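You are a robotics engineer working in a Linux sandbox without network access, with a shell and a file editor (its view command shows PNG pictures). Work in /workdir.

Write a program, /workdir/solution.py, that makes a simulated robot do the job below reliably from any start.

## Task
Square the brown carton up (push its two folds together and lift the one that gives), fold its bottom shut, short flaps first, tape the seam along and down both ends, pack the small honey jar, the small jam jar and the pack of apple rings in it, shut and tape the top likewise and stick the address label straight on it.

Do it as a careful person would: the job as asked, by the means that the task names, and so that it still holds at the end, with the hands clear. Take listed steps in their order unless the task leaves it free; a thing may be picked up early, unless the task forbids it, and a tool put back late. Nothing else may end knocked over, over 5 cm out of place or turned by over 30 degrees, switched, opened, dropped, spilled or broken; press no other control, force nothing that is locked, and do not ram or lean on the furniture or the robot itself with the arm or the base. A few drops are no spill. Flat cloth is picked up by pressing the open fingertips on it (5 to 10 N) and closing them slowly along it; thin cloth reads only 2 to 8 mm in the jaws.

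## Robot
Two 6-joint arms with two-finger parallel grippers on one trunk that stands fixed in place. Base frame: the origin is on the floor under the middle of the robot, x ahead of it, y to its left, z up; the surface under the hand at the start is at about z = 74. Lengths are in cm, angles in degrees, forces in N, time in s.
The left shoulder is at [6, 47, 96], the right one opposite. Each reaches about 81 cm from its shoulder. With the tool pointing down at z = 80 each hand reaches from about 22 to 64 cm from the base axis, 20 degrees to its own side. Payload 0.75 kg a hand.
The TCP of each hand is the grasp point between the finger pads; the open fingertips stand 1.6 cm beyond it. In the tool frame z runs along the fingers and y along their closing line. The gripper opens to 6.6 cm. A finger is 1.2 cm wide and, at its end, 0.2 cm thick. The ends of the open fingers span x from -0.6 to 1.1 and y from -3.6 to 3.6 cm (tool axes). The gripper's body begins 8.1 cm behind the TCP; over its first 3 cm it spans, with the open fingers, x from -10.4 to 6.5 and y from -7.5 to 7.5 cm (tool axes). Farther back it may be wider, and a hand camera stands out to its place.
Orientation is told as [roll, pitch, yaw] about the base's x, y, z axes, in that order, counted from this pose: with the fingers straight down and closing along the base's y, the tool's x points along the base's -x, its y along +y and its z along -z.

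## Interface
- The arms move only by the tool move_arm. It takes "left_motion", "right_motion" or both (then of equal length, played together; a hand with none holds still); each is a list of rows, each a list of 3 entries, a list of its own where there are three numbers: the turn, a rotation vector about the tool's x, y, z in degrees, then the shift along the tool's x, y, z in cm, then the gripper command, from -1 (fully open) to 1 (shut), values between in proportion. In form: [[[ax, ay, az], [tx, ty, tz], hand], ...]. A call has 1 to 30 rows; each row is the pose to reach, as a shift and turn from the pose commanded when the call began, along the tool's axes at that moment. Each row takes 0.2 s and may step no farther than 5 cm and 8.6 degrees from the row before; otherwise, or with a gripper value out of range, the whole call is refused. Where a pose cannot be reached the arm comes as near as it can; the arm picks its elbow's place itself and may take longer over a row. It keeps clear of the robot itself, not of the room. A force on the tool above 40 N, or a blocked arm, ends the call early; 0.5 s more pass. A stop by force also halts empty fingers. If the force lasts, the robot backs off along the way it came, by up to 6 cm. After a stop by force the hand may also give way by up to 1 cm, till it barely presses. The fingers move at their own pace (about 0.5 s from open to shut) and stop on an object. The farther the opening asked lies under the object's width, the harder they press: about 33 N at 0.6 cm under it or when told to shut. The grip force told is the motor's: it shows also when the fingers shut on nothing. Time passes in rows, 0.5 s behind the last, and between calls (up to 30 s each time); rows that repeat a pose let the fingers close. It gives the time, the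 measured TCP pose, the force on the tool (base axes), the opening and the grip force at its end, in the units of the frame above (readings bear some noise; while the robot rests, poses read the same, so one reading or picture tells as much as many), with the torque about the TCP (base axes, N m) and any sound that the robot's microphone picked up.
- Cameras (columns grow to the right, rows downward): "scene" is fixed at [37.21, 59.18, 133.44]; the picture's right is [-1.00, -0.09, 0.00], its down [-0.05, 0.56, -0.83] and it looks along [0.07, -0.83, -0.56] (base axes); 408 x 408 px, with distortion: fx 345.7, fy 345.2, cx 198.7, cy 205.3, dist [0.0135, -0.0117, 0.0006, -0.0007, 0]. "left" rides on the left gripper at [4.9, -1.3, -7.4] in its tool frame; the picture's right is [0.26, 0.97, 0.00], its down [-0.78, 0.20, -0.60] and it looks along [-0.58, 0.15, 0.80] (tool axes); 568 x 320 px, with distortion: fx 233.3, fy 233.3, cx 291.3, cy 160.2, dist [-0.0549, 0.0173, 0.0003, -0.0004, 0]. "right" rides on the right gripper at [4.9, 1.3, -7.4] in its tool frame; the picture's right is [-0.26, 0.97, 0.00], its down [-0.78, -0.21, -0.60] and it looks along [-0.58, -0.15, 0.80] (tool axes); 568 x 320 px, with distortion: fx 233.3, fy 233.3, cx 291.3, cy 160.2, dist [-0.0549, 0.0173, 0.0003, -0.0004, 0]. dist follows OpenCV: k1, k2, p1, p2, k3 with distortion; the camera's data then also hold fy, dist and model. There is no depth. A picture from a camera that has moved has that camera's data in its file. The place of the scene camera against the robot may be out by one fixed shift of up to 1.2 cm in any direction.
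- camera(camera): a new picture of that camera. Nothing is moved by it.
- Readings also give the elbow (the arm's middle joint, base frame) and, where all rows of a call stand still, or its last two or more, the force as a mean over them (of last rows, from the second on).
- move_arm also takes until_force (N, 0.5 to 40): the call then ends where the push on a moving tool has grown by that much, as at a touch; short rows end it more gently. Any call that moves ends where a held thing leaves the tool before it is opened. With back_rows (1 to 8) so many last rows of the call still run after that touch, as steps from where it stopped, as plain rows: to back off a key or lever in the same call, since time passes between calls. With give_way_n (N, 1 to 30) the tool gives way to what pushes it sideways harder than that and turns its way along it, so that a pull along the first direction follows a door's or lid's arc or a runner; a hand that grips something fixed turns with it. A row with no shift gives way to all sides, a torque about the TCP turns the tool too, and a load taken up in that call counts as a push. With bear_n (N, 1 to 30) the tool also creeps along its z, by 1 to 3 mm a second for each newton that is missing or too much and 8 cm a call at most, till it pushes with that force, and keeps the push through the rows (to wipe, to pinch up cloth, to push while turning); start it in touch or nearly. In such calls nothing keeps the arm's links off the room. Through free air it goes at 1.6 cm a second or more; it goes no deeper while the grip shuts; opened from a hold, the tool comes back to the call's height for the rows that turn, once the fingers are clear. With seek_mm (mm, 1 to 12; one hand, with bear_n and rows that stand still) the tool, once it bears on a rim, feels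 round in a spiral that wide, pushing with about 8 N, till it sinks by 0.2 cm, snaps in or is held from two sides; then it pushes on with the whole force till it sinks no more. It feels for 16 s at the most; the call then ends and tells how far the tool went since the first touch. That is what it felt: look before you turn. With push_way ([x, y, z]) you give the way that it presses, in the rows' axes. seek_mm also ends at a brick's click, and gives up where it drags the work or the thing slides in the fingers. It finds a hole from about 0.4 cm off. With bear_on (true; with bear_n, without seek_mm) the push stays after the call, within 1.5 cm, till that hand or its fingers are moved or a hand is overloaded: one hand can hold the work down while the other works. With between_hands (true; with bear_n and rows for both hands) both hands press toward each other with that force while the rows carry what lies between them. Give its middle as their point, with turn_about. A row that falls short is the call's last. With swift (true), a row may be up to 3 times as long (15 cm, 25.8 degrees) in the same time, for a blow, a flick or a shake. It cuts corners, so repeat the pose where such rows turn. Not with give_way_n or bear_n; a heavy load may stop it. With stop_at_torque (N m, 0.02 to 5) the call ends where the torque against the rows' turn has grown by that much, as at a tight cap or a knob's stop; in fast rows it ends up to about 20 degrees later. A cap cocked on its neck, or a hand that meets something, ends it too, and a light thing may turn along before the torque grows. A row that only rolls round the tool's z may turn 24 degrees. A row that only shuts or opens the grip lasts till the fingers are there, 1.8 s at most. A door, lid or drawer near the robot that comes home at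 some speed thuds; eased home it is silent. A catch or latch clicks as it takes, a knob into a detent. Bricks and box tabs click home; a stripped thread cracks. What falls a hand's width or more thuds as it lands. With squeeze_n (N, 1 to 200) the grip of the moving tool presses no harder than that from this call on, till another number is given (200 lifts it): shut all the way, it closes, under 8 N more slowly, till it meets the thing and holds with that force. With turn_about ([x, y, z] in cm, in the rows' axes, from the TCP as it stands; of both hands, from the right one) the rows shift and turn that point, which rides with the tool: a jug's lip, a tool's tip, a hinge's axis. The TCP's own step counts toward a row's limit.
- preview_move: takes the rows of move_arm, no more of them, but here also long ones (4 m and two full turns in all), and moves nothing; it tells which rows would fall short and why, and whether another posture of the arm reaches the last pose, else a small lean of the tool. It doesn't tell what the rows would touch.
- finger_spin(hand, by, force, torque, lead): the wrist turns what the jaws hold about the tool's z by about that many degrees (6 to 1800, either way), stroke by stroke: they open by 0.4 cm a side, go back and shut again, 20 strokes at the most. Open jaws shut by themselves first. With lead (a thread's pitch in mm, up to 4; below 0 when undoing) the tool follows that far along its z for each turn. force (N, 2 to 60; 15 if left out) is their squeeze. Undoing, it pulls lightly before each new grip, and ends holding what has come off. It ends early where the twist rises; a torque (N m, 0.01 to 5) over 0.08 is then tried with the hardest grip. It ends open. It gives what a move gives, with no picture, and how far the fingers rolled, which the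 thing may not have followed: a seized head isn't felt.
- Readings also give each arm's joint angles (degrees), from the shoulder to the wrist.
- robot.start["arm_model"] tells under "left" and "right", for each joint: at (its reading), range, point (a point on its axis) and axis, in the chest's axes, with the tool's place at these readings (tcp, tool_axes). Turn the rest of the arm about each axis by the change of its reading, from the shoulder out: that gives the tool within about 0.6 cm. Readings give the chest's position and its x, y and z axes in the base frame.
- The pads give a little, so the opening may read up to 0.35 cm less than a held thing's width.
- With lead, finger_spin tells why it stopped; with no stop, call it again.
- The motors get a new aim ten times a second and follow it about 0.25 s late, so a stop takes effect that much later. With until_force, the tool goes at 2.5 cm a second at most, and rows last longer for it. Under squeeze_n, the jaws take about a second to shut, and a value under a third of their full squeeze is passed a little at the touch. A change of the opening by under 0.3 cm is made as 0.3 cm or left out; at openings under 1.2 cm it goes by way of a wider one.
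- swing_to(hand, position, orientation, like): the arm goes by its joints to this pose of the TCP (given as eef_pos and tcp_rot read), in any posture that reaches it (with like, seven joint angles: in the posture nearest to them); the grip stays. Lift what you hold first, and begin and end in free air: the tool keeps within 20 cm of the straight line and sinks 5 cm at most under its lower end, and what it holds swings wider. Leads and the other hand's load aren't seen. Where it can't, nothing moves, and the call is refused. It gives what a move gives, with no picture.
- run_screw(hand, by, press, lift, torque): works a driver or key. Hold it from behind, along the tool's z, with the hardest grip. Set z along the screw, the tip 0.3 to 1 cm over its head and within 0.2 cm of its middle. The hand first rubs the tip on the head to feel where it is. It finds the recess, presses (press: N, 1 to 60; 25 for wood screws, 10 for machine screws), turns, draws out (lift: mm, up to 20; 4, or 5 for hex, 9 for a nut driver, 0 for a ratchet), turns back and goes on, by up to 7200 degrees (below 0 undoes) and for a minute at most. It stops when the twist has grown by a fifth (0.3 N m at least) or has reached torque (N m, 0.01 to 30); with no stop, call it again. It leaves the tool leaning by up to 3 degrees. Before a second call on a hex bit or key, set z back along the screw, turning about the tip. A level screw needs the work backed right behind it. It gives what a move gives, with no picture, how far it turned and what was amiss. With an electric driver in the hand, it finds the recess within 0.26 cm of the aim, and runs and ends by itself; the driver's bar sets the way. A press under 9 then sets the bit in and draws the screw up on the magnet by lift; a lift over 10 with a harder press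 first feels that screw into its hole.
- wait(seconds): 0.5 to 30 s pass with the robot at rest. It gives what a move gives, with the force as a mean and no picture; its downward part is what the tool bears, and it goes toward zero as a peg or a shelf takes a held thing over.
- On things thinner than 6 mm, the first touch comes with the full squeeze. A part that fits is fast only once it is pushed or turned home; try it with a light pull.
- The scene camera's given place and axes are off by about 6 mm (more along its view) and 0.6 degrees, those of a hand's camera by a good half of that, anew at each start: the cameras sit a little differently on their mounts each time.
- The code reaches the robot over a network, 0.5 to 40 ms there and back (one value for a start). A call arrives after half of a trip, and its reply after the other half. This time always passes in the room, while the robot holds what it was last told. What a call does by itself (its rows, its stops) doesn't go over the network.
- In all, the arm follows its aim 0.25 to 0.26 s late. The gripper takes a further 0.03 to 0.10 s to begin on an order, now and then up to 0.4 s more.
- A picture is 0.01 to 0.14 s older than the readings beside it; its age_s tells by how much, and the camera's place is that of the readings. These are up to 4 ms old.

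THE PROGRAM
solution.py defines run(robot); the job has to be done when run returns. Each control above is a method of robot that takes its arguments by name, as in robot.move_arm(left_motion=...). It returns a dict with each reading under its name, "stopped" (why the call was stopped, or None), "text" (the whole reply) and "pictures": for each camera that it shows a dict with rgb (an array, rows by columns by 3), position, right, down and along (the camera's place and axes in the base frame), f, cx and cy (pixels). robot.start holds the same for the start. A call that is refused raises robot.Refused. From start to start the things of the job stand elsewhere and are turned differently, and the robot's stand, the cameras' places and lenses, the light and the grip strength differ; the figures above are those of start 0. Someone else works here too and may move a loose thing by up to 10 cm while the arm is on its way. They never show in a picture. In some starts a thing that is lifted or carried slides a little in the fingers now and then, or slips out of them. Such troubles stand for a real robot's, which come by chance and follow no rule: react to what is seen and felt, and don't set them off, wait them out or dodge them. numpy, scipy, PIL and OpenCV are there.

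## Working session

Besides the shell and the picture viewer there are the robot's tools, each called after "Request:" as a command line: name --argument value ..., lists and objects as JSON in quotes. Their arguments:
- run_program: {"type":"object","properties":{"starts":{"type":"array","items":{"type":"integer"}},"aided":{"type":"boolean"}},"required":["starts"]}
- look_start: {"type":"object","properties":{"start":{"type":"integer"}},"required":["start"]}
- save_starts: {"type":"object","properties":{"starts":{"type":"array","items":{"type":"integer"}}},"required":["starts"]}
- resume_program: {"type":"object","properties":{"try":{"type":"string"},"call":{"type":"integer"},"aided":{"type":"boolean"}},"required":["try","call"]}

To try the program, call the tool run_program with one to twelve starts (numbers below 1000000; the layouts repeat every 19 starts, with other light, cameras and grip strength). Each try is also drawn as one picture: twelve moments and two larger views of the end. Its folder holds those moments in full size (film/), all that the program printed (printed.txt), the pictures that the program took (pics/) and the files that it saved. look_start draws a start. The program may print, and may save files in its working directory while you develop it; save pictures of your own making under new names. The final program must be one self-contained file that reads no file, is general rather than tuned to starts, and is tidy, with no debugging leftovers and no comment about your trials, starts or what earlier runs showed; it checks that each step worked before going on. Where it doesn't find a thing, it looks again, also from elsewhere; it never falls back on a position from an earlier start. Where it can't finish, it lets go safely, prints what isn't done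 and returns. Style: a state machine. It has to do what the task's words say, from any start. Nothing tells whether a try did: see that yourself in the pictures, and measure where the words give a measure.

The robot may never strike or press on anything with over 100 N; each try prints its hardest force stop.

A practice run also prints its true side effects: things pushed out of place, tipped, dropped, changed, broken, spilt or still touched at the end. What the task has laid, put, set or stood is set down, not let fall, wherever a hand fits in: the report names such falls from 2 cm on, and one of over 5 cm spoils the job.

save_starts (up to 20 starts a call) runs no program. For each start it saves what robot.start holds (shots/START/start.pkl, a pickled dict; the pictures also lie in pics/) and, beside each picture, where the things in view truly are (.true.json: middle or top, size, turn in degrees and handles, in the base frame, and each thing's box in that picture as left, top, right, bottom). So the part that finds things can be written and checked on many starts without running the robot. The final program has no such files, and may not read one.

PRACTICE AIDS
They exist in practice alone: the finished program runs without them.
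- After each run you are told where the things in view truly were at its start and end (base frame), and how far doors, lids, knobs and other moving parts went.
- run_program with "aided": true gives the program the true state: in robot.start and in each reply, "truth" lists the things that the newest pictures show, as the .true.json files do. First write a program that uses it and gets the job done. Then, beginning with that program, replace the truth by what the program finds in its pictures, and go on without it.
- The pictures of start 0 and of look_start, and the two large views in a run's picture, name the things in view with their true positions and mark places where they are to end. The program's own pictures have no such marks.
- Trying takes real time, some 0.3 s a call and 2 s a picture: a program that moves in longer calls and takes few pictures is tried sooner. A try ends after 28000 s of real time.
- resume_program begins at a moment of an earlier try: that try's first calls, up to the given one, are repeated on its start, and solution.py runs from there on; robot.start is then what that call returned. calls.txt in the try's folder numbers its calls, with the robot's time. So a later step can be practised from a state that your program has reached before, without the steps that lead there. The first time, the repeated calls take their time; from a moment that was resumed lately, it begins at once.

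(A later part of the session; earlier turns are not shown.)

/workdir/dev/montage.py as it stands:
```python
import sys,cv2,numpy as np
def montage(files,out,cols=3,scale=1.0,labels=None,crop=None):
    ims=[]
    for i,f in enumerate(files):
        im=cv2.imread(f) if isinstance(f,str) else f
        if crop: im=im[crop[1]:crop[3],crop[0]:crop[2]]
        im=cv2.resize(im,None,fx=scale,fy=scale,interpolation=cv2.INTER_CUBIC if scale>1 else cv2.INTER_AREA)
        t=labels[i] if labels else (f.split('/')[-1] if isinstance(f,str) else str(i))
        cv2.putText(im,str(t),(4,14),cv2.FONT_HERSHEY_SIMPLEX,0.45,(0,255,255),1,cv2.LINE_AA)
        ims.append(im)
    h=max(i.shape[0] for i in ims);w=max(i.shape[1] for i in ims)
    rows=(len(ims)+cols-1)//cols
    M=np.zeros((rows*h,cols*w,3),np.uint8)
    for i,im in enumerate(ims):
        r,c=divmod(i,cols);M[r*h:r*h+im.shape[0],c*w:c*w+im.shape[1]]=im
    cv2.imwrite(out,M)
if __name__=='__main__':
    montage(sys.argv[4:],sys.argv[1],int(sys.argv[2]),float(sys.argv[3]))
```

```bash
cd /workdir/dev; for f in exp_square.py exp_stand.py exp_fold.py exp_top.py gunlib.py; do echo "#### $f"; cat $f; done
```

```text
#### exp_square.py
import sys; sys.path.insert(0,'/workdir/dev')
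from lib import *
def run(robot):
    b=Bot(robot)
    try: main(b)
    finally: b.save()
def ang(b):
    t=cstate(b,pr=False)
    a=[t[k]['now'] for k in('left wall','right wall') if k in t]+[180-t[k]['now'] for k in('back wall',) if k in t]
    return round(a[0],1) if a else None, t['']['tilt'] if '' in t else None
def main(b):
    b.sync()
    C=flat_frame(b); u,v=C[:3,0],C[:3,1]
    def RL(a): return aim(-Z*np.cos(np.radians(a))+u*np.sin(np.radians(a)),x=-u)
    def RR(a): return aim(-Z*np.cos(np.radians(a))-u*np.sin(np.radians(a)),x=u)
    al,ar=20,25
    L=lambda x,z,a=al: tip(ap(C,[x,0,z]),RL(a),1.6); R=lambda x,z,a=ar: tip(ap(C,[x,0,z]),RR(a),1.6)
    b.path(left=[L(-11.5,5),L(-11.5,1.5)],right=[R(25.5,5),R(25.5,1.5)],gl=-.2,gr=-.2)
    b.path(left=L(-11.5,-.1),right=R(25.5,-.1),step=.6)
    zl=b.meas('left')[2,3]-L(0,0)[2,3]+.05; zr=b.meas('right')[2,3]-R(0,0)[2,3]+.05
    b.path(left=L(-10.6,zl),right=R(24.6,zr),step=.5)
    b.path(fl=u*19-Z*4,fr=-u*33,hold=1); print(b.last['left_force'],b.last['right_force'])
    for th,F in((5,33),(8,30),(12,24),(17,17),(24,11),(32,8),(45,6),(60,5),(75,4),(85,4),(95,4),(105,4),(120,4),(135,4),(145,4)):
        c,s=np.cos(np.radians(th)),np.sin(np.radians(th))
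        a=np.interp(th,[20,90],[20,48]); sh=np.interp(th,[0,90],[0,8])
        Rr=RR(np.interp(th,[0,30,85],[25,20,-25])); d=np.interp(th,[0,30],[.7,1.6])
        P=ap(C,[sh+10+14*c+.35*s,0,.35+14*s+.3*s]); Mr=T(P-Rr@A(-.6-d*.36,0,1.6-d),Rr)
        if th<=85: r=b.path(left=L(-10.6+sh,.1+.6*np.sin(np.radians(a)),a),right=Mr,fl=u*min(F,19)-Z*4,fr=-u*F-Z*np.interp(th,[30,85],[0,5]),step=.5,hold=1)
        else:
            if th==95:
                b.path(right=Mr,fr=-u*3-Z*8,step=.5); b.path(left=[shift(b.goal['left'],-u*4+Z*4),shift(b.goal['left'],-u*8+Z*22-v*8)],fl=0)
            b.path(right=Mr,fr=-u*2-Z*8,step=.5)
        print(th,F,ang(b),(inv(C)@b.meas('left')@T([0,0,1.6]))[:3,3],(inv(b.goal['right'])@b.meas('right'))[:3,3],b.last['right_force'])
        if th>=12 and (ang(b)[0] or 9)<4: return
        if th in(85,145): b.pic('scene');b.pic('left');b.pic('right')
    b.path(fr=0); print(ang(b))
    for i in range(4):
        b.path(right=shift(b.goal['right'],u*3+Z*3),step=1); print(ang(b))
    b.wait(5); print(ang(b)); b.pic('scene')
    b.wait(30); print(ang(b))
#### exp_stand.py
import sys; sys.path.insert(0,'/workdir/dev')
from lib import *
def run(robot):
    b=Bot(robot,('019',37))
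    try: main(b)
    finally: b.save()
def main(b):
    b.pic('scene'); B=bshow(b); u,v,w=B[:3,:3].T
    R=aim(v,x=u); M=tip(ap(B,[0,-6.5,7.175]),R,1.6)
    P=M@T([0,0,-9])
    b.go('right',T([30,-30,106],R0),g=-.6); b.swing('right',shift(P,Z*6),like=b.kin['right'].ik(P)); b.show('right')
    b.go('right',[P,M],step=1.5); b.pic('right'); b.grip('right',1,hold=4); b.show('right'); bshow(b,'grip')
    H=inv(B)@M
    c=B[:3,3]; way=[]
    for a in np.linspace(0,90,7)[1:]:
        r=np.radians(a); Rb=rot(u,-a)@B[:3,:3]
        way.append(T([c[0]-8*a/90,c[1],74+7.4*np.cos(r)+12*np.sin(r)+2],Rb)@H)
    b.go('right',way[:3],step=1.5,turn=4); bshow(b,'45'); b.go('right',way[3:],step=1.5,turn=4); bshow(b,'90'); b.pic('scene')
    E=np.column_stack([-X,-Z,-Y])
    b.go('right',T([39,-16,88],E)@H,step=1.5,turn=4); bshow(b,'yaw'); b.show('right')
    b.go('right',T([39,-16,85.9],E)@H,step=.5); bshow(b,'down')
    b.grip('right',-.5,hold=2); b.go('right',shift(b.goal['right'],Z*8)); bshow(b,'free'); b.pic('scene'); b.pic('right')
#### exp_fold.py
import sys; sys.path.insert(0,'/workdir/dev')
from lib import *
def run(robot):
    b=Bot(robot,('029',41))
    try: main(b)
    finally: b.save()
def sc(a): return np.sin(np.radians(a)),np.cos(np.radians(a))
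def rim(b,tag):
    if hasattr(b.r,'worst'): return T([38,-17,90.7],rz(-45))
    b.pic('scene'); B=bshow(b,tag); u=unit(B[:3,0]*A(1,1,0)); u=u*np.sign(u@A(1,-1,0))
    return T(B[:3,3]+Z*4.8,np.column_stack([u,np.cross(Z,u),Z]))
def hook(F,sg,f,d=2.2):
    t=np.interp(f,[30,100],[50,0]); s,k=sc(f); out=X*sg; m=sc(max(t+17,f))
    E=out*10-Z*.38+7.15*(-out*s+Z*k)+(out*k+Z*s)*.35
    return F@tip(E+d*(out*m[0]-Z*m[1])+(out*k+Z*s)*.2,aim(-Z*sc(t)[1]+out*sc(t)[0],x=-Y),1.6)
def main(b):
    b.pic('scene'); B=bshow(b); u,v,w=B[:3,:3].T
    M=tip(ap(B,[0,-6.5,7.175]),aim(v,x=u),1.6)
    b.go('right',M,step=1.5); b.grip('right',1,hold=4)
    H=inv(B)@M
    c=B[:3,3]; way=[]
    for a in np.linspace(0,90,7)[1:]:
        r=np.radians(a); Rb=rot(u,-a)@B[:3,:3]
        way.append(T([c[0]-10*a/90,c[1],74+7.4*np.cos(r)+12*np.sin(r)+2],Rb)@H)
    b.go('right',way,step=1.5,turn=4)
    E=rz(45)@np.column_stack([-Y,-Z,X])
    b.go('right',T([37.5,-16,88],E)@H,step=1.5,turn=4)
    b.go('right',T([37.5,-16,85.9],E)@H,step=.5)
    b.grip('right',-.5,hold=2); b.go('right',shift(b.goal['right'],Z*8))
    for sg in (1,-1):
        F=rim(b,'hook')
        b.go('right',[shift(hook(F,sg,0),Z*4),shift(hook(F,sg,0),Z*1)],g=1)
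        b.go('right',hook(F,sg,0),f=-Z*7,step=.5); f0=0
        for f in (25,55,104):
            an=np.linspace(f0,f,int((f-f0)/6)+2)[1:]
            b.go('right',[hook(F,sg,a) for a in an],f=[-Z*np.interp(a,[10,40],[7,3])-F[:3,0]*sg*2*sc(a)[1] for a in an],step=.5); bshow(b,'at %d'%f); f0=f
        b.wait(3); b.go('right',shift(b.goal['right'],Z*13),f=0)
    F=rim(b,'shorts')
    R=aim(-Z*sc(18)[1]-X*sc(18)[0],x=-Y); yo=R[:,1]*np.sign(R[2,1])*3.4
    W=lambda z,u=-5: F@tip(A(u,-2.5,z)-yo,R,1.6)
    b.go('right',[W(11),W(4.5)],g=-1); b.pic('right'); b.go('right',W(-.1,-4.6),f=-Z*5,step=.5); bshow(b,'W2'); b.show('right'); b.pic('right')
    def Lf(f):
        ga=np.interp(f,[30,90],[15,30]); d=np.interp(f,[20,55],[2,0]); r=np.interp(f,[55,90],[7.15,5.6]); s,k=sc(f)
        p=ap(F,A(-5.5,7,0)+r*(-Y*s+Z*k)+(Y*k+Z*s)*.35); a=A(0,-1,0); R=aim(-Z*sc(ga)[0]+a*sc(ga)[1],x=-Z-a)
        return T(p-R@A(.6+d*.33,0,1.6-d),R)
    b.go('left',[shift(Lf(0),A(0,5,2)),shift(Lf(0),Z*1)],g=1); b.go('left',Lf(0),f=-Z*6,step=.5); f0=0
    for f in (20,50,92):
        b.go('left',[Lf(a) for a in np.linspace(f0,f,int((f-f0)/6)+2)[1:]],f=-Z*6-F[:3,1]*3*sc(f)[1],step=.5); bshow(b,'at %d'%f); b.show('left'); f0=f
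    b.pic('scene')
#### exp_top.py
import sys; sys.path.insert(0,'/workdir/dev')
from gunlib import *
def run(robot):
    b=Bot(robot,('051',241))
    try: main(b)
    finally: b.save()
def hook(F,sg,f,d=2.2):
    t=np.interp(f,[30,100],[50,0]); s,k=sc(f); out=X*sg; m=sc(max(t+17,f))
    E=out*10-Z*.38+7.15*(-out*s+Z*k)+(out*k+Z*s)*.35
    return F@tip(E+d*(out*m[0]-Z*m[1])+(out*k+Z*s)*.2,aim(-Z*sc(t)[1]+out*sc(t)[0],x=-Y),1.6)
def long(b,h,F):
    sg=1 if h=='left' else -1; out=Y*sg; a=F[:3,:3]@unit(A(sg,-sg,0))
    def P(f):
        ga=np.interp(f,[42,58,80],[0,16,32]); d=2.2; s,k=sc(f)
        p=ap(F,A(-3.5*sg,7*sg,0)+7.15*(-out*s+Z*k)+(out*k+Z*s)*.35); R=aim(-Z*sc(ga)[0]+a*sc(ga)[1],x=-Z-a)
        return T(p-R@A(.6+d*.33,0,1.6-d),R)
    jump(b,h,[shift(P(0),-a*5+Z*12),P(0),P(82)])
    b.go(h,[shift(P(0),-a*5+Z*4),shift(P(0),Z*1.2)],g=1); b.go(h,P(0),f=-Z*8,step=.5); f0=0
    for f in (48,66,82):
        an=np.linspace(f0,f,int((f-f0)/4)+2)[1:]
        b.go(h,[P(x) for x in an],f=[-Z*np.interp(x,[30,70],[11,6])-F[:3,1]*sg*2*sc(x)[1] for x in an],step=.5); bshow(b,'at %d'%f); f0=f
    if h=='left': b.go('right',[shift(b.goal['right'],Z*10),shift(b.goal['right'],A(0,-12,16))],f=0)
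    b.wait(4)
    b.go(h,[shift(P(x),Z*1.5) for x in(66,48,30)]+[shift(P(30),Z*4-a*8),shift(P(30),Z*12-a*12)],f=0,step=1.5)
def main(b):
    b.go('right',g=1,squeeze_n=200); b.go('left',g=1,squeeze_n=200)
    for sg in (1,-1):
        F=rim(b,'hook')
        b.go('right',[shift(hook(F,sg,0),Z*8),shift(hook(F,sg,0),Z*1)],g=1)
        b.go('right',hook(F,sg,0),f=-Z*7,step=.5); f0=0
        for f in (55,104):
            an=np.linspace(f0,f,int((f-f0)/6)+2)[1:]
            b.go('right',[hook(F,sg,a) for a in an],f=[-Z*np.interp(a,[10,40],[7,3])-F[:3,0]*sg*2*sc(a)[1] for a in an],step=.5); bshow(b,'at %d'%f); f0=f
        b.wait(3); b.go('right',shift(b.goal['right'],Z*13),f=0)
    F=rim(b,'shorts')
    R=aim(-Z*sc(18)[1]-X*sc(18)[0],x=-Y); yo=R[:,1]*np.sign(R[2,1])*3.4
    W=lambda z,u=-5: F@tip(A(u,-2.5,z)-yo,R,1.6)
    b.go('right',[W(11),W(4.5)],g=-1); b.go('right',W(-.1,-4.6),f=-Z*5,step=.5); bshow(b,'W2')
    long(b,'left',F); F=rim(b,'far'); long(b,'right',F); F=rim(b,'near')
    jump(b,'right',[T([38,-44,100],R0)]); b.pic('right','find'); G=frame_of(b.thing('red tape gun')); n,v=G[:3,0],G[:3,1]; k=b.kin['right']
    RL=F[:3,:3]@aim(-Z*1.3+X,x=-Z)
    Hd=lambda f: tip(ap(F,[-6,0,5.1*sc(f)[1]+.35*sc(f)[0]]),RL,1.6); gg=lambda f: 1-(2*(7-5.1*sc(f)[0]+.35*sc(f)[1])-.4)/3.3
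    jump(b,'left',[shift(Hd(45),Z*12),Hd(90),tip(ap(F,[-2,5.5,4]),F[:3,:3]@aim(unit(A(1,-1,0))-Z,x=-Z),1.6),tip(ap(F,[-2,15,15]),F[:3,:3]@aim(unit(A(1,-1,0))-Z,x=-Z),1.6)])
    b.go('left',[shift(Hd(45),Z*7),shift(Hd(45),Z*1)],g=-1); b.go('left',Hd(45),f=-Z*8,step=.5); bshow(b,'touch')
    an=(55,65,75,90)
    b.go('left',[Hd(f) for f in an],g=[max(-1,gg(f)) for f in an],f=[-Z*np.interp(f,[45,90],[9,19]) for f in an],step=.4); b.show('left')
    F=b.mem['F']=rim(b,'held')
    P=ap(G,[-4.4,-1.72,0]); P[2]=76; M=tip(P,aim(-Z,x=n),1.6); q=k.ik(M); q[5]=np.clip(q[5],-172,172); M=k.fk(q)
    b.go('right',[k.fk(np.r_[k.ik(shift(M,Z*14))[:5],q[5]*s]) for s in(.3,.6,1)],g=-.3,turn=8)
    b.go('right',[M@T([0,0,-2]),M],step=1.5); b.grip('right',1,hold=4)
    H=inv(b.meas('right'))@G
    b.go('right',[shift(M,Z*13+n*4),shift(M,Z*25+n*6)],step=1,f=Z*3)
    M2=b.goal['right']; b.go('right',about(M2[:3,3],v,-25)@M2)
    b.mem['H']=about(A(0,0,1.2),-Y,55)@H; b.mem['G']=G; b.mem['M']=M
    q0=b.q('right'); q1=k.ik(GP(F,17,8,0)@inv(b.mem['H']))
    b.go('right',[k.fk(q0+(q1-q0)*s) for s in np.linspace(0,1,7)[1:]],turn=8); b.pic('scene','ready'); gshow(b,'ready'); b.pic('right','ready')
    RL=F[:3,:3]@aim(unit(A(1,-1,0))-Z,x=-Z); S=lambda z: tip(ap(F,[-2,5.5,z]),RL,1.6)
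    gmove(b,[(14,3,-40,0,0),(13,-3.5,-62,0,0)],step=1.5); gshow(b,'pre')
    gmove(b,[(11.5,-3.5,-62,0,0),(11.5,-3.5,-62,-6,0)],step=.4,hold=3); b.pic('scene','wall'); gshow(b,'wall')
    gmove(b,[(11.5,-2,-68,-5,4),(11.5,.5,-68,-5,4)],step=.5); gshow(b,'up')
    nu=lambda: ap(inv(F)@b.meas('right')@b.mem['H'],NOSE)[0]
    u0=nu()
    for z in(1.3,2,2.7,3.4):
        gmove(b,[(11.3,z,-65,-5,4)],step=.5)
        if nu()<u0-.6: break
    gmove(b,[(10.3,2.2,-45,-5,1),(9.3,1.7,-25,-4,-4),(7,1.5,-10,-3,-7),(2,1.5,-10,-3,-9)],step=.5); b.pic('scene','top'); gshow(b,'top')
    b.go('left',shift(b.goal['left'],Z*4),f=0,step=1)
    b.go('left',[S(4),S(1.2)],g=1); b.go('left',S(.6),f=-Z*12,step=.5); bshow(b,'side')
    gmove(b,[(-4,1.5,0,-2,-8),(-9.5,1.5,25,-1,-5)],step=.5); gshow(b,'end'); b.pic('scene','end')
    gmove(b,[(-11,1.2,45,-1,-4),(-11.5,.3,60,2,-3)],step=.5); gshow(b,'corner')
    gmove(b,[(-11.5,-2,66,4,-2),(-11.5,-4.5,66,4,-2)],step=.5); gshow(b,'down'); bshow(b); b.pic('scene','down')
    gmove(b,[(-10.35-max(1.15,2.3*sc(t)[1]-1.3*sc(t)[0]),-5,t,3,-2) for t in(55,45,35,25)],step=.5); gshow(b,'cut')
    gmove(b,[(-16,-5,20,0,0),(-18,8,0,0,0)],step=1.5)
    b.go('left',[S(5),shift(S(15),Y*10)],f=0); bshow(b)
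    gmove(b,[(-10,14,0,0,0),(20,14,0,0,0)],step=2.5)
    arc=lambda a: shift(M,n*(19.7-19.7*sc(a)[1]+2.9*sc(a)[0])+Z*(19.7*sc(a)[0]+2.9*sc(a)[1]-2.9))
    q0=b.q('right'); q1=k.ik(shift(arc(56),Z*6))
    b.go('right',[k.fk(q0+(q1-q0)*s) for s in np.linspace(0,1,7)[1:]],turn=8)
    b.go('right',[arc(a) for a in(56,48,40,32,24,16,8,0)],f=[Z*a/20 for a in(56,48,40,32,24,16,8,0)],step=1)
    b.grip('right',-.3,hold=2); b.go('right',shift(M,Z*14)); rim(b,'done')
#### gunlib.py
from lib import *
NOSE=A(14.2,-5.1,0)
def GP(F,u,z,tilt,w=.4,side=0):
    R=np.column_stack([-Z,X,-Y])@rz(tilt)@ry(side)
    return F@T(A(u,w,z)-R@NOSE,R)
def gmove(b,pts,**k):
    """pts: (u,z,tilt,fu,fz)"""
    F=b.mem['F']; Hi=inv(b.mem['H']); Ms=[];fs=[]
    for u,z,t,fu,fz in pts:
        G=GP(F,u,z,t); M=G@Hi; f=F[:3,:3]@A(fu,0,fz)
        Ms.append(M); fs.append(np.r_[f+Z*3,(np.cross(ap(G,NOSE)-M[:3,3],f)+np.cross(ap(G,[2,0,0])-M[:3,3],Z*3))/100])
    k.setdefault('step',.8); k.setdefault('turn',4)
    return b.go('right',Ms,f=fs,**k)
def gshow(b,tag=''):
    t=b.thing('red tape gun'); G=b.meas('right')@b.mem['H']; Fi=inv(b.mem['F']); s=''
    if t:
        c=np.array(t['centre']); d=unit(c-t['handles'][0]); d0=unit(G[:3,:3]@A(9.38,1.72,0)); r=np.degrees(np.cross(d0,d))
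        s='true %s rot %s'%(np.round(ap(Fi,c+Rv(r)@G[:3,:3]@NOSE),1),np.round(G[:3,:3].T@r)[1:])
    print(b.n,tag,'nose',np.round(ap(Fi@G,NOSE),1),s,'gap',b.last['right_finger_gap'])
```

```bash
cd /workdir/dev; for f in exp_flip.py exp_vflip.py exp_pack.py layouts.py; do echo "#### $f"; cat $f; done; cat /tmp/t15.py; grep -n "def box_truth" -A22 lib.py; grep -n "def bshow" -A12 lib.py
```

```text
#### exp_flip.py
import sys; sys.path.insert(0,'/workdir/dev')
from gunlib import *
def run(robot):
    b=Bot(robot,('041',106))
    try: main(b)
    finally: b.save()
def main(b):
    F=b.mem['F']; RL=F[:3,:3]@aim(unit(A(1,-1,0))-Z,x=-Z); S=lambda z: tip(ap(F,[-2,5.5,z]),RL,1.6)
    gmove(b,[(14,0,-30,0,0),(13,-4.5,-65,0,0)],step=1.5); gshow(b,'pre')
    gmove(b,[(11.5,-4.5,-65,0,0),(11.5,-4.5,-65,-5,0)],step=.4,hold=3); gshow(b,'wall')
    gmove(b,[(11.5,-3,-68,-5,4),(11.5,.5,-68,-5,4)],step=.5); gshow(b,'up')
    nu=lambda: ap(inv(F)@b.meas('right')@b.mem['H'],NOSE)[0]
    u0=nu()
    for z in(1.3,2,2.7,3.4):
        gmove(b,[(11.3,z,-65,-5,4)],step=.5)
        if nu()<u0-.6: break
    for p in((10.3,2.2,-45,-5,1),(9.3,1.7,-25,-4,-4),(7,1.5,-10,-3,-7)):
        gmove(b,[p],step=.5)
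    gmove(b,[(2,1.5,-10,-3,-9)],step=.5); gshow(b,'top')
    b.go('left',shift(b.goal['left'],Z*4),f=0,step=1)
    b.go('left',[S(4),S(1.2)],g=1); b.go('left',S(.6),f=-Z*12,step=.5); bshow(b,'side')
    gmove(b,[(-4,1.5,0,-2,-8),(-9.5,1.5,25,-1,-5)],step=.5); gshow(b,'end'); b.pic('scene','end')
    gmove(b,[(-11,1.2,45,-1,-4),(-11.5,.3,60,2,-3)],step=.5); gshow(b,'corner')
    gmove(b,[(-11.5,-2,70,4,-2),(-11.5,-4.5,70,4,-2)],step=.5); gshow(b,'down'); bshow(b); b.pic('scene','down')
    gmove(b,[(-10.35-max(1.15,2.3*sc(t)[1]-1.3*sc(t)[0]),-5,t,3,-2) for t in(55,45,35,25)],step=.5); gshow(b,'cut')
    gmove(b,[(-16,-5,20,0,0),(-18,8,0,0,0)],step=1.5)
    b.go('left',[S(5),shift(S(15),Y*10)],f=0); bshow(b)
    gmove(b,[(-10,10,0,0,0),(20,8,0,0,0)],step=2.5)
    M=b.mem['M']; G=b.mem['G']; n=G[:3,0]; k=b.kin['right']
    arc=lambda a: shift(M,n*(19.7-19.7*sc(a)[1]+2.9*sc(a)[0])+Z*(19.7*sc(a)[0]+2.9*sc(a)[1]-2.9))
    q0=b.q('right'); q1=k.ik(shift(arc(56),Z*6))
    b.go('right',[k.fk(q0+(q1-q0)*s) for s in np.linspace(0,1,7)[1:]],turn=8); b.pic('scene','off')
    b.go('right',[arc(a) for a in(56,48,40,32,24,16,8,0)],f=[Z*a/20 for a in(56,48,40,32,24,16,8,0)],step=1); b.pic('scene'); print(b.thing('red tape gun'),G[:3,3])
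    b.grip('right',-.3,hold=2); b.go('right',shift(M,Z*14)); b.pic('scene'); print(b.thing('red tape gun'))
    flip(b)
def flip(b):
    F=rim(b,'flip'); u=F[:3,0]; k=b.kin['right']
    end=lambda sg,c,d=0: tip(A(sg*(10.35+d),-3.3,-3.5),aim(-X*sg*sc(c)[1]+Y*sc(c)[0],x=Y),1.6)
    E=about(A(0,0,-8.2),X,-90)
    jump(b,'right',[F@shift(end(1,50,5),Z*10),F@end(1,50),F@E@end(1,50)]); jump(b,'left',[F@shift(end(-1,30,6),Z*12),F@end(-1,30),F@E@end(-1,30)])
    b.path(left=F@end(-1,30,3),right=F@end(1,50,3),gl=-.4,gr=-.4)
    L,R=end(-1,30,.3),end(1,50,.45)
    b.path(left=F@L,right=F@R,step=.6); b.show('left'); b.show('right')
    b.path(fl=u*10,fr=-u*10,hold=1); b.show('left'); b.show('right'); rim(b,'squeeze')
    def B(a,lift): return F@T([0,0,-8.55+7.35*sc(a)[0]+8.55*sc(a)[1]+lift])@about(A(0,0,-8.2),X,-a)
    for an in ((0,15,30,45),(60,75,90)):
        b.path(left=[B(a,1.5)@L for a in an],right=[B(a,1.5)@R for a in an],step=1,turn=4); b.pic('scene','turn'); bshow(b); b.show('left'); b.show('right')
    b.path(left=B(90,0)@L,right=B(90,0)@R,step=.4); b.path(fl=0,fr=0); b.path(left=shift(b.goal['left'],-u*3),right=shift(b.goal['right'],u*3),step=1)
    b.path(left=[shift(b.goal['left'],Z*15),shift(b.goal['left'],Z*18+Y*15)],right=shift(b.goal['right'],Z*12)); b.pic('scene','lying'); bshow(b)
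#### exp_vflip.py
import sys; sys.path.insert(0,'/workdir/dev')
from lib import *
def run(robot):
    b=Bot(robot,('046',137))
    try: main(b)
    finally: b.save()
def main(b):
    F=rim(b,'flip')
    if DRY(b): F=T([40,-16.5,90.7],rz(-50))
    F=F@T([0,0,-6]); az=np.degrees(np.arctan2(F[1,0],F[0,0]))
    def hand(B,sg,p,d=0):
        n=-sg*unit([1,-1,0]); R=aim(n*sc(p)[1]-Z*sc(p)[0],x=Z)
        return B@tip(A(sg*(10.35-1.77),-sg*(7.35-1.77),0)-n*d,R,1.6)
    def box(c,a,yaw): return T(c,rz(yaw)@rot([1,-1,0],a))
    def move(seq,f,**k):
        Bs=[box(c,a,y) for c,a,y,p in seq]; D=[B[:3,:3]@unit([10.35,-7.35,0])*f for B in Bs]
        b.path(left=[hand(B,-1,s[3]) for B,s in zip(Bs,seq)],right=[hand(B,1,s[3]) for B,s in zip(Bs,seq)],fl=D,fr=[-d for d in D],**k)
        b.pic('scene','turn'); bshow(b); b.show('left'); b.show('right')
    c0=F[:3,3]; hi=A(39,-15,98); c1=A(39,-17,80.1)
    for h,sg in(('right',1),('left',-1)):
        jump(b,h,[shift(hand(F,sg,47,4),Z*12),hand(F,sg,47),hand(box(hi,0,-45),sg,0),hand(box(hi,90,-45),sg,0),hand(box(hi,180,-45),sg,0)])
    b.path(left=hand(F,-1,47,4),right=hand(F,1,47,4),gl=-.5,gr=-.5)
    b.path(left=hand(F,-1,47),right=hand(F,1,47),step=1)
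    move([(c0,0,az,47)],16,hold=1)
    move([(c0+Z*5,0,az,40),(hi,0,-45,0)],16,step=1.5,turn=5)
    move([(hi,a,-45,0) for a in(30,60,90)],16)
    move([(hi,a,-45,0) for a in(120,150,180)],16)
    move([(c1+Z*7,180,-35,-40),(c1+Z*2,180,-35,-47)],16,step=1.5,turn=5)
    move([(c1-Z*.5,180,-35,-47)],16,step=.5)
    b.path(fl=0,fr=0); B=box(c1,180,-35)
    b.path(left=[hand(B,-1,-47,4),shift(hand(B,-1,-47,5),Z*14)],right=[hand(B,1,-47,4),shift(hand(B,1,-47,5),Z*14)]); rim(b,'done')
#### exp_pack.py
import sys; sys.path.insert(0,'/workdir/dev')
from lib import *
def run(robot):
    b=Bot(robot,('050',157))
    try: main(b)
    finally: b.save()
GOODS={'small honey jar':(6.8,(-4.6,3.8,0,-4,11)),'small jam jar':(6.8,(-3.7,-1.9,8,12,10.5)),'pack of apple rings':(7,(2.7,1.1,-7,0,-4.4))}
HP=hand_points(6.6)
def grasp(top,az,lean,depth): return T(top,rz(az))@tip(A(0,0,-depth),ry(lean)@R0,1.6)
def main(b):
    F=rim(b,'up')
    if DRY(b): F=T([38.9,-17.3,83.8],rz(-127))
    az=np.degrees(np.arctan2(F[1,0],F[0,0])); H=tip(A(0,-7.175,4),aim(-Z,x=X),1.6); c1=A(39,-17,83.8)
    way=[T(F[:3,3]+(c1-F[:3,3])*s+Z*.3,rz(az+(-45-az)*s))@H for s in np.linspace(0,1,5)]
    b.go('left',shift(b.goal['left'],A(-3,15,16))); b.go('right',shift(b.goal['right'],Z*16))
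    jump(b,'right',[shift(F@H,Z*14),F@H]+way); b.go('right',F@H,g=-.6); b.grip('right',1,hold=4)
    b.go('right',way+[T(c1,rz(-45))@H],step=1.5,turn=4); b.grip('right',-.3,hold=2); b.go('right',shift(b.goal['right'],Z*14)); F=rim(b,'turned')
    if DRY(b): F=T(c1,rz(-45))
    tr={t['name']:t for t in b.truth}; left=dict(GOODS)
    for name,(hgt,slot) in GOODS.items():
        t=tr[name]; del left[name]; pack='pack' in name; top=np.array(t['centre'])+Z*hgt/2
        obs=[(F@T([0,0,-1.3]),A(10.35,7.35,8.5),0),(frame_of(tr['address label'])@T([0,2,-3.7]),A(5.5,7,3.8),0)]+[(frame_of(tr[n]),A(3,1.25,2.5) if 'pack' in n else A(1.5,1.5,2.4),1) for n in left]
        def fit(h,M,cap=1.5):
            k=b.kin[h]; q=k.ik(M)
            if q is None or k.margin(q)<5 or abs(q[4])<15: return -9
            P=ap(M,HP); return min([cap]+[boxdist(P,O,hf).min()-r for O,hf,r in obs])+min(k.margin(q),30)/200
        azs=np.arange(-180,180,20); best=None
        picks={l:max((fit('left',grasp(top,a,l,3)),a) for a in([t['yaw'],t['yaw']+180] if pack else azs)) for l in(0,-12,12,-24,24)}
        for x in np.arange(30.5,52,2):
          for y in np.arange(-10,3,2):
            p=A(x,y,74+hgt); room=min(boxdist(p-Z*3,O,hf)-r for O,hf,r in obs+[(frame_of(tr['farm goods board'])@T(Z*3),A(5,10,3),0)])-(4.6 if pack else 2.5)
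            if room<1 or room>5: continue
            Rs={a:fit('right',grasp(p,a,slot[3],2.2)) for a in azs}
            if max(Rs.values())<0: continue
            for l,(s0,a0) in picks.items():
                if s0<0: continue
                for a in azs:
                    ar=max([a,wrap(a+180)] if pack else azs,key=Rs.get); s=[s0,fit('left',grasp(p,a,l,3)),Rs[ar],room]
                    s=min(s)+.1*np.minimum(s,2).sum()-abs(l)/200
                    if best is None or s>best[0]: best=s,p,l,a0,a,ar
        s,p,l,a0,a1,ar=best; print(name,'DRY' if DRY(b) else '',best)
        M0,M1=grasp(top,a0,l,3),grasp(p,a1,l,3); up=lambda M,d: M@T([0,0,-d])
        mid=[grasp(top+Z*10,a0,l,3)]
        qa,qb=[b.kin['left'].ik(up(M,10)) for M in(M0,M1)]; carry=[b.kin['left'].fk(qa+(qb-qa)*s) for s in np.linspace(0,1,7)]
        jump(b,'left',[up(M0,16),M0]+carry+[M1]); b.go('left',up(M0,7),g=-1); b.pic('left','pre'); b.go('left',M0,step=1.5); b.go('left',g=1,hold=6,squeeze_n=8 if pack else 15); b.show('left')
        b.go('left',carry+[shift(M1,Z*1.5)],f=Z*1.5); b.go('left',shift(M1,-Z*.3),f=0,step=.5); b.grip('left',-1,hold=3); b.go('left',[up(M1,12),shift(up(M1,16),Y*22)]); b.pic('scene','relay'); t=b.thing(name); print(t['centre'],t['yaw'],t['tilt'],p)
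        if not DRY(b): p=np.array(t['centre'])+Z*hgt/2
        M2=grasp(p,ar,slot[3],2.2); u,w,yaw,lean,tilt=slot
        S=F@T([u,w,-9.05+abs(sc(tilt)[0])*2.4],rz(yaw+90)@rx(tilt))@grasp(Z*hgt,0,lean,2.2); S0=F@grasp(A(u/2,w/2,9.5+hgt),yaw+90,lean,2.2)
        lift=T(M2[:3,3]+Z*18-Y*3.5-X*2,M2[:3,:3])
        jump(b,'right',[lift,M2,lift,S0,S]); b.go('right',shift(M2,Z*7),g=-1); b.pic('right','pre'); b.go('right',M2,step=1.5); b.go('right',g=1,hold=6,squeeze_n=8 if pack else 15); b.show('right')
        b.go('right',[shift(M2,Z*7),lift,S0],f=Z*1.5); b.pic('right','over'); b.go('right',[lerp(shift(S0,-Z*12),shift(S,Z*6),.7),shift(S,Z*2)],step=1.5); b.pic('right','in')
        b.go('right',shift(S,-Z*.3),f=0,step=.5); b.show('right'); b.pic('right','down'); t=b.thing(name); print(ap(inv(F),t['centre']),t['tilt'])
        b.grip('right',1-(b.last['right_finger_gap']+1.2)/3.3,hold=3); b.go('right',[up(S,4),up(S,14),shift(S0,A(-4,-10,4))],step=1.5); b.pic('scene','packed'); bshow(b)
    b.pic('right','all')
    for n in GOODS:
        t=b.thing(n)
        if t: print(n,ap(inv(F),t['centre']),t['tilt'])
#### layouts.py
import sys,json,glob,pickle; sys.path.insert(0,'/workdir/dev')
from lib import *
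def truth(s):
    d={}
    for f in glob.glob('/workdir/shots/%d/**/*.true.json'%s,recursive=True):
        j=json.load(open(f)); j=j if isinstance(j,list) else j.get('things',j)
        for t in j: d[t['name']]=t
    return d
def poly(c,yaw,a,b):
    R=rz(yaw)[:2,:2]; return np.array([c[:2]+R@A(i*a/2,j*b/2) for i,j in((1,1),(1,-1),(-1,-1),(-1,1))])
if __name__=='__main__':
    ims=[]
    for s in range(19):
        d=truth(s); im=np.full((200,400,3),255,'uint8'); P=lambda p:np.int32(np.column_stack([(40-np.atleast_2d(p)[:,1])*3.6+20,(75-np.atleast_2d(p)[:,0])*3.6]))
        for y in range(-60,41,10): cv2.polylines(im,[P(A([20,y],[75,y]))],0,(225,225,225) if y else (150,150,150))
        for x in range(20,76,10): cv2.polylines(im,[P(A([x,-65],[x,45]))],0,(225,225,225))
        g=lambda n:d.get(n)
        c=g('brown carton'); 
        if c:
            o=np.array(c['centre']); u=rz(c['yaw'])[:,0]; cv2.polylines(im,[P(poly(o+7*u,c['yaw'],34,23.9))],1,(0,90,160),2)
        for n,col,sz in(('farm goods board',(200,0,0),(10,20)),('address label',(0,0,0),(6.4,9.6)),('red tape gun',(0,0,255),(30.7,12.5)),('pack of apple rings',(0,160,0),(8,4.5)),('small jam jar',(90,0,90),(5,5)),('small honey jar',(0,180,220),(5,5))):
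            t=g(n)
            if t: cv2.polylines(im,[P(poly(np.array(t['centre']),t['yaw'],*t['size'][:2]))],1,col,1)
        cv2.putText(im,str(s),(2,14),0,.5,(0,0,0)); ims.append(im)
    ims.append(ims[0]*0)
    cv2.imwrite('/workdir/view/a.png',np.vstack([np.hstack(ims[i:i+4]) for i in range(0,20,4)]))
    print(sorted(set(k for s in range(19) for k in truth(s))))
    print([s for s in range(19) if 'red tape gun' in truth(s)])
exec(open('/workdir/dev/vlib.py').read())
LAY=pickle.load(open('/workdir/dev/layouts.pkl','rb'))
for st,v in {0:(43.8,-48,5),2:(45,-56,10),7:(45,-50,15),14:(45,-46,5),15:(43,-42,10),16:(45,-52,5),18:(46.2,-42.2,-10),13:(45,-41,17)}.items(): LAY[st]['places']['tape gun']=vec(*v,74)
pickle.dump(LAY,open('/workdir/dev/layouts.pkl','wb'))
st0=pickle.load(open('/workdir/shots/0/start.pkl','rb')); arms={h:Arm(h,st0) for h in HANDS}
def ease(h,M,solids,gap):
    q=arms[h].solve(M)
    if q is None: return -9,-9
    return clearance(apply(M,hand_points(gap)),solids),min((q-Arm.LOW)[[1,4]].min(),(Arm.HIGH-q)[[1,4]].min(),q[2]-22)/6
for st in range(19):
    pl=LAY[st]['places']; S=[s for th in THINGS for s in th.solids(pl[th.name])]; f=LAY[st]['flat']; t0=time.time()
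    edge=np.vstack([grid(np.linspace(-17,17,18),[-12,12],[.5]),grid([-17,17],np.linspace(-12,12,13),[.5])])
    res=[]
    for c in [f]+list(grid(np.arange(36,53,2),np.arange(-32,-7,1.5),range(-120,-59,10))):
        C=planar(*c); room=clearance(apply(C,edge),S)
        if room<.7 and c is not f: continue
        R=max((min(ease('right',C@fold_lift(0,l,0),S,4)),l) for l in(20,25))
        Lf=max((min(ease('left',C@fold_stop(0,l,0),S,4)),l) for l in(20,26,32))
        if min(R[0],Lf[0])<0 and c is not f: continue
        sl=max((min(min(min(ease('left',C@fold_stop(a,Lf[1],s),S,4)) for a in(45,65,85)),min(min(ease('right',C@fold_lift(a,R[1],s),S,4)) for a in(12,30))),s) for s in(4,8,12))
        res.append((min(R[0],Lf[0],sl[0]),c,R,Lf,sl))
    sc=lambda r:min(r[0],2)-.03*np.linalg.norm((r[1]-f)*(1,1,.3))
    b=max(res,key=sc); fm=lambda r:'%.1f %s R%.1f/%d L%.1f/%d s%.1f/%d'%(r[0],r[1].round(),*r[2],*r[3],*r[4])
    print(st,fm(res[0]),'->',fm(b),'%.0fs'%(time.time()-t0))
227:def box_truth(b):
228-    tr=cstate(b,pr=False); th=[tr[k]['now'] for k in('left wall','right wall') if k in tr]+[180-tr[k]['now'] for k in('back wall',) if k in tr]
229-    th=th[0] if th else 90; W=walls(th); a=[];p=[]
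230-    for n,t in tr.items():
231-        w=n.split()
232-        if n=='': a.append(W['front'][:3,3]); p.append(t['centre'])
233-        elif n.endswith('wall'): a.append(W[w[0]][:3,3]); p.append(t['centre'])
234-        elif n.endswith('flap'):
235-            sg=1 if w[1]=='top' else -1; h=4.8 if w[0] in('front','back') else 4.42; f=np.radians(t['now'])
236-            a+=[ap(W[w[0]],[0,sg*(h+3.58*np.cos(f)),3.58*np.sin(f)]),ap(W[w[0]],[0,sg*h,0])]; p+=[t['centre'],t['pivot']]
237-    if len(a)<4: return None,th
238-    return kabsch(a,p),th
239-def bshow(b,tag=''):
240-    B,th=box_truth(b); tr=cstate(b,pr=False)
241-    s=' '.join('%s%s=%.0f'%(n[0].upper(),n.split()[1][0],t['now']) for n,t in sorted(tr.items(),key=lambda x:x[0].split()[1:]+x[0].split()[:1]) if n.endswith('flap'))
242-    print(b.n,tag,'th%.0f'%th,s,*(() if B is None else (np.round(B[:3,3],1),'u',B[:3,0],'v',B[:3,1])))
243-    return B
244-
245-def sc(a): return np.sin(np.radians(a)),np.cos(np.radians(a))
246-def rim(b,tag):
247-    b.pic('scene'); B=bshow(b,tag); u=unit(B[:3,0]*A(1,1,0)); u=u*np.sign(u@A(1,-1,0))
248-    return T(B[:3,3]+Z*4.8,np.column_stack([u,np.cross(Z,u),Z]))
249-def DRY(b): return type(b.r).__name__=='Fake'
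239:def bshow(b,tag=''):
240-    B,th=box_truth(b); tr=cstate(b,pr=False)
241-    s=' '.join('%s%s=%.0f'%(n[0].upper(),n.split()[1][0],t['now']) for n,t in sorted(tr.items(),key=lambda x:x[0].split()[1:]+x[0].split()[:1]) if n.endswith('flap'))
242-    print(b.n,tag,'th%.0f'%th,s,*(() if B is None else (np.round(B[:3,3],1),'u',B[:3,0],'v',B[:3,1])))
243-    return B
244-
245-def sc(a): return np.sin(np.radians(a)),np.cos(np.radians(a))
246-def rim(b,tag):
247-    b.pic('scene'); B=bshow(b,tag); u=unit(B[:3,0]*A(1,1,0)); u=u*np.sign(u@A(1,-1,0))
248-    return T(B[:3,3]+Z*4.8,np.column_stack([u,np.cross(Z,u),Z]))
249-def DRY(b): return type(b.r).__name__=='Fake'
250-def branch(b,h,way):
251-    k=b.kin[h]; q0=k.ik(way[0]); best=None
```

```bash
cd /workdir; ls runs | tail -8; ls runs/054_start0 | head -60; cat runs/054_start0/printed.txt; python3 - <<'E'
import pickle,numpy as np
np.set_printoptions(precision=1,suppress=True,linewidth=200)
L=pickle.load(open('dev/layouts.pkl','rb'))
for s,v in L.items(): print(s,v['flat'],' '.join('%s%s'%(k.split()[0],p[:3]) for k,p in v['places'].items()))
E
cat dev/dry.py; cat dev/crop.py; cat dev/show.py
```

```text
050_start18
051_start18
052_start18
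053_start13
053_start18
053_start5
054_start0
054_start2
calls.txt
film
film.png
log.pkl
p001_scene_survey.jpg
p005_scene_survey.jpg
p008_left_survey.jpg
p011_left_survey.jpg
p014_left_survey.jpg
p017_left_survey.jpg
p020_left_survey.jpg
p023_left_survey.jpg
p026_left_survey.jpg
p029_left_survey.jpg
p035_right_survey.jpg
p039_right_survey.jpg
p043_right_survey.jpg
p047_right_survey.jpg
p052_right_survey.jpg
p058_right_survey.jpg
p062_right_survey.jpg
p066_right_survey.jpg
p069_scene_survey.jpg
p073_right_survey.jpg
p077_right_survey.jpg
p081_right_survey.jpg
p083_scene_survey.jpg
p086_left_survey.jpg
p090_left_survey.jpg
p094_left_survey.jpg
pics
printed.txt
snap_0000_survey.pkl
snap_0096_done.pkl
solution.py
96 survey>done t122 flat[1.  1.2 1.3] tape[2.  1.2 1.1] label[0.3 1.4 1.1] board[ 26.9  -1.8 -76. ] pack[ 0.2  0.8 -0.1] honey[0.3 1.1 0. ] jam[0.3 1.  0. ]
0 [  46.2  -18.5 -120. ] tape[ 43.8 -48.    5. ] label[ 58.   11.1 -87. ] board[ 39.1  11.8 -84. ] honey[ 46.4  12.6 -84. ] jam[ 39.1  11.8 -84. ] pack[ 31.8  11.1 -84. ]
1 [  46.6  -20.4 -112. ] tape[ 44.  -46.2   3. ] label[ 53.9   9.  -63. ] board[  33.1   11.5 -168. ] honey[  34.6    4.4 -168. ] jam[  33.1   11.5 -168. ] pack[  31.5   18.7 -168. ]
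2 [  46.7  -27.1 -117. ] tape[ 45. -56.  10.] label[ 56.6  -0.7 -88. ] board[ 39.6   3.7 -99. ] honey[ 46.8   2.5 -99. ] jam[ 39.6   3.7 -99. ] pack[ 32.3   4.8 -99. ]
3 [ 49.6 -15.  -93. ] tape[ 44.5 -44.2  17.4] label[ 56.6  13.9 -65. ] board[ 37.4  15.3 116. ] honey[ 30.9  12.2 116. ] jam[ 37.4  15.3 116. ] pack[ 44.1  18.5 116. ]
4 [ 47.2 -12.6 -80. ] tape[ 42.4 -37.7  19. ] label[ 52.6  16.1 -87. ] board[41.4 15.9  1. ] honey[41.3 23.2  1. ] jam[41.4 15.9  1. ] pack[41.5  8.5  1. ]
5 [ 53.7 -26.5 -92. ] tape[ 50.6 -53.7   2. ] label[  63.1    9.8 -111. ] board[  45.4    9.5 -119. ] honey[  51.8    6.  -119. ] jam[  45.4    9.5 -119. ] pack[  39.    13.1 -119. ]
6 [ 44.3 -16.  -98. ] tape[ 43.6 -43.8   6. ] label[ 57.7  14.6 -74. ] board[31.4 16.7  7. ] honey[30.5 24.   7. ] jam[31.4 16.7  7. ] pack[32.3  9.4  7. ]
7 [ 53.  -22.2 -70. ] tape[ 45. -50.  15.] label[ 57.6   8.6 -89. ] board[ 38.1   9.4 -89. ] honey[ 45.4   9.5 -89. ] jam[ 38.1   9.4 -89. ] pack[ 30.7   9.3 -89. ]
8 [ 50.1 -17.2 -86. ] tape[ 51.8 -45.4   0. ] label[ 62.7  11.4 -83. ] board[ 43.1  10.9 -80. ] honey[ 50.3  12.1 -80. ] jam[ 43.1  10.9 -80. ] pack[ 35.8   9.6 -80. ]
9 [  43.1  -28.5 -103. ] tape[ 45.7 -53.5  -5. ] label[  57.9    2.1 -116. ] board[ 39.    3.9 -87. ] honey[ 46.3   4.3 -87. ] jam[ 39.    3.9 -87. ] pack[ 31.7   3.6 -87. ]
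10 [ 51.  -11.4 -94. ] tape[ 43.1 -37.4  10. ] label[ 53.9  15.6 -79. ] board[ 34.2  16.5 -23. ] honey[ 37.1  23.2 -23. ] jam[ 34.2  16.5 -23. ] pack[ 31.3   9.7 -23. ]
11 [ 49.1  -7.6 -99. ] tape[ 48.2 -35.5  16.7] label[ 57.1  20.6 -75. ] board[  38.4   25.1 -119. ] honey[  44.8   21.6 -119. ] jam[  38.4   25.1 -119. ] pack[  31.9   28.7 -119. ]
12 [  41.6  -22.  -116. ] tape[ 45.8 -49.6   0.7] label[ 56.6   9.3 -87. ] board[38.3 14.  61. ] honey[31.9 17.5 61. ] jam[38.3 14.  61. ] pack[44.8 10.4 61. ]
13 [  42.7  -14.7 -107. ] tape[ 45. -41.  17.] label[ 57.9  17.6 -91. ] board[36.8 20.5 45. ] honey[31.6 25.7 45. ] jam[36.8 20.5 45. ] pack[42.  15.3 45. ]
14 [  48.4  -17.2 -116. ] tape[ 45. -46.   5.] label[ 54.2   8.3 -81. ] board[  37.3   11.4 -118. ] honey[  43.7    7.9 -118. ] jam[  37.3   11.4 -118. ] pack[  30.8   14.9 -118. ]
15 [ 41.9 -14.6 -78. ] tape[ 43. -42.  10.] label[ 52.4  13.3 -80. ] board[36.1 17.  41. ] honey[31.3 22.5 41. ] jam[36.1 17.  41. ] pack[41.  11.4 41. ]
16 [ 45.4 -24.2 -91. ] tape[ 45. -52.   5.] label[ 49.5   7.3 -78. ] board[ 34.9   5.9 -11. ] honey[ 36.3  13.1 -11. ] jam[ 34.9   5.9 -11. ] pack[ 33.4  -1.3 -11. ]
17 [ 50.5 -27.8 -85. ] tape[ 48.7 -52.6   7.6] label[ 60.8   9.  -95. ] board[  44.     9.2 -174. ] honey[  44.7    1.9 -174. ] jam[  44.     9.2 -174. ] pack[  43.3   16.6 -174. ]
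18 [ 45.5 -15.1 -89. ] tape[ 46.2 -42.2 -10. ] label[ 57.8  16.5 -90. ] board[ 40.6  18.8 -74. ] honey[ 47.6  20.8 -74. ] jam[ 40.6  18.8 -74. ] pack[ 33.5  16.8 -74. ]
"""dry.py RUN [CALL]: runs solution.py on a kinematic fake robot, with the truth of that run"""
import sys,os,runpy; sys.path.insert(0,'/workdir/dev')
from lib import *
class Fake:
    class Refused(Exception): pass
    def __init__(s,run,n):
        log=pickle.load(open(glob.glob('/workdir/runs/%s*/log.pkl'%run)[0],'rb')); s.tr={}
        e=[x for x in log if x['n']==n][0] if n else log[0]
        for x in (log[::-1] if not n else [x for x in log if x['n']<=n]):
            for t in x['reply'].get('truth',[]): s.tr[t['name']]=t
        for x in pickle.load(open('/workdir/runs/024_start18/log.pkl','rb')):
            for t in x['reply'].get('truth',[]): s.tr.setdefault(t['name'],t)
        s.pics={x['cam']:x['reply']['pictures'][x['cam']] for x in log if x['kind']=='pic'}
        s.st=dict(e['last']); s.cmd=dict(e['cmd']); s.k={h:Kin(h) for h in s.cmd}
        s.q={h:np.array(s.st[h+'_joint angles'])[[0,1,3,4,5,6]]*s.k[h].sg for h in s.cmd}; s.start=s.rep(); s.worst={}
    def rep(s): return dict(s.st,truth=list(s.tr.values()),text='',stopped=None,pictures={})
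    def put(s,h,M,off=MID,like=None):
        q=s.k[h].ik(M,s.q[h] if like is None else like); s.cmd[h]=M
        if q is None: print('DRY out of reach',h,M[:3,3]); return
        if like is None and abs(q-s.q[h]).max()>25: print('DRY joint jump',h,s.q[h],q)
        s.q[h]=q; m=s.k[h].fk(q-off)
        s.st[h+'_eef_pos']=m[:3,3].tolist(); s.st[h+'_tcp_rot']=R2rpy(m[:3,:3]).tolist(); s.st[h+'_joint angles']=np.insert((q-off)*s.k[h].sg,2,0).tolist()
    def move_arm(s,left_motion=None,right_motion=None,**k):
        for h,m in(('left',left_motion),('right',right_motion)):
            if m:
                C=s.cmd[h]
                for r in m: s.put(h,C@T(r[1],Rv(r[0])))
                n=len(m)
        s.st['clock']+=.2*n+.5
        return s.rep()
    def swing_to(s,hand,position,orientation,like=None):
        s.put(hand,T(position,rpy2R(orientation)),0*MID,s.q[hand] if like is None else np.array(like)[[0,1,3,4,5,6]]*s.k[hand].sg); return s.rep()
    def camera(s,camera): return dict(s.rep(),pictures={camera:s.pics.get(camera) or dict(rgb=np.zeros((9,9,3),'uint8'),position=[0,0,0],right=X,down=Y,along=Z,f=1,cx=0,cy=0)})
    def wait(s,seconds): return s.rep()
os.makedirs('/tmp/dry',exist_ok=True); os.chdir('/tmp/dry')
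import io,contextlib
buf=io.StringIO()
try:
    with contextlib.redirect_stdout(buf): f=Fake(sys.argv[1],int(sys.argv[2]) if len(sys.argv)>2 else 0); runpy.run_path('/workdir/solution.py')['run'](f)
    print('dry ok, t=%.0f'%f.st['clock'])
except Exception as e:
    import traceback; print('DRY FAIL',[x.lineno for x in traceback.extract_tb(e.__traceback__) if 'lib.py' not in x.filename][2:],repr(e))
L=buf.getvalue().split('\n'); print('\n'.join(L if os.environ.get('V') else [l for l in L if 'DRY' in l][:5]))
"""crop.py RUN scale cols  pat:x0,y0,x1,y1[:f] ..."""
import sys,glob,os,cv2,numpy as np
r=sys.argv[1]; r=sorted(glob.glob('/workdir/runs/*'),key=os.path.getmtime)[-1] if r=='-' else glob.glob('/workdir/runs/%s_*'%r)[0]
ims=[]
for a in sys.argv[4:]:
    p=a.split(':'); 
    for f in sorted(glob.glob(r+'/p*%s*.png'%p[0])):
        im=cv2.imread(f)
        if len(p)>1 and p[1]: x0,y0,x1,y1=map(int,p[1].split(',')); im=im[y0:y1,x0:x1]
        if len(p)>2: im=im[::-1,::-1]
        s=float(sys.argv[2]); im=cv2.resize((255*(im/255.)**.8).astype('uint8'),None,fx=s,fy=s,interpolation=cv2.INTER_CUBIC if s>1 else cv2.INTER_AREA)
        cv2.putText(im,os.path.basename(f)[1:-4],(2,12),0,.4,(0,255,255)); ims.append(im)
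c=int(sys.argv[3]); H=max(i.shape[0] for i in ims); W=max(i.shape[1] for i in ims)
ims=[np.pad(i,((0,H-i.shape[0]),(0,W-i.shape[1]),(0,0))) for i in ims]; ims+=[ims[0]*0]*(-len(ims)%c)
cv2.imwrite('/workdir/view/a.png',np.vstack([np.hstack(ims[i:i+c]) for i in range(0,len(ims),c)]))
import sys,glob,os;sys.path.insert(0,'/workdir/dev')
from montage import *
def lastrun(): return sorted(glob.glob('/workdir/runs/*'),key=os.path.getmtime)[-1]
if __name__=='__main__':
    # show.py run|- cols scale [pattern...]
    r=sys.argv[1]; r=lastrun() if r=='-' else glob.glob('/workdir/runs/%s_*'%r)[0]
    pats=sys.argv[4:] or ['']
    fs=[]
    for p in pats: fs+=sorted(glob.glob(r+'/p*%s*.png'%p))
    fs=sorted(set(f for f in fs if os.path.basename(f)[1].isdigit()))
    print(r,len(fs)); montage(fs,'/workdir/view/a.png',int(sys.argv[2]),float(sys.argv[3]))
```

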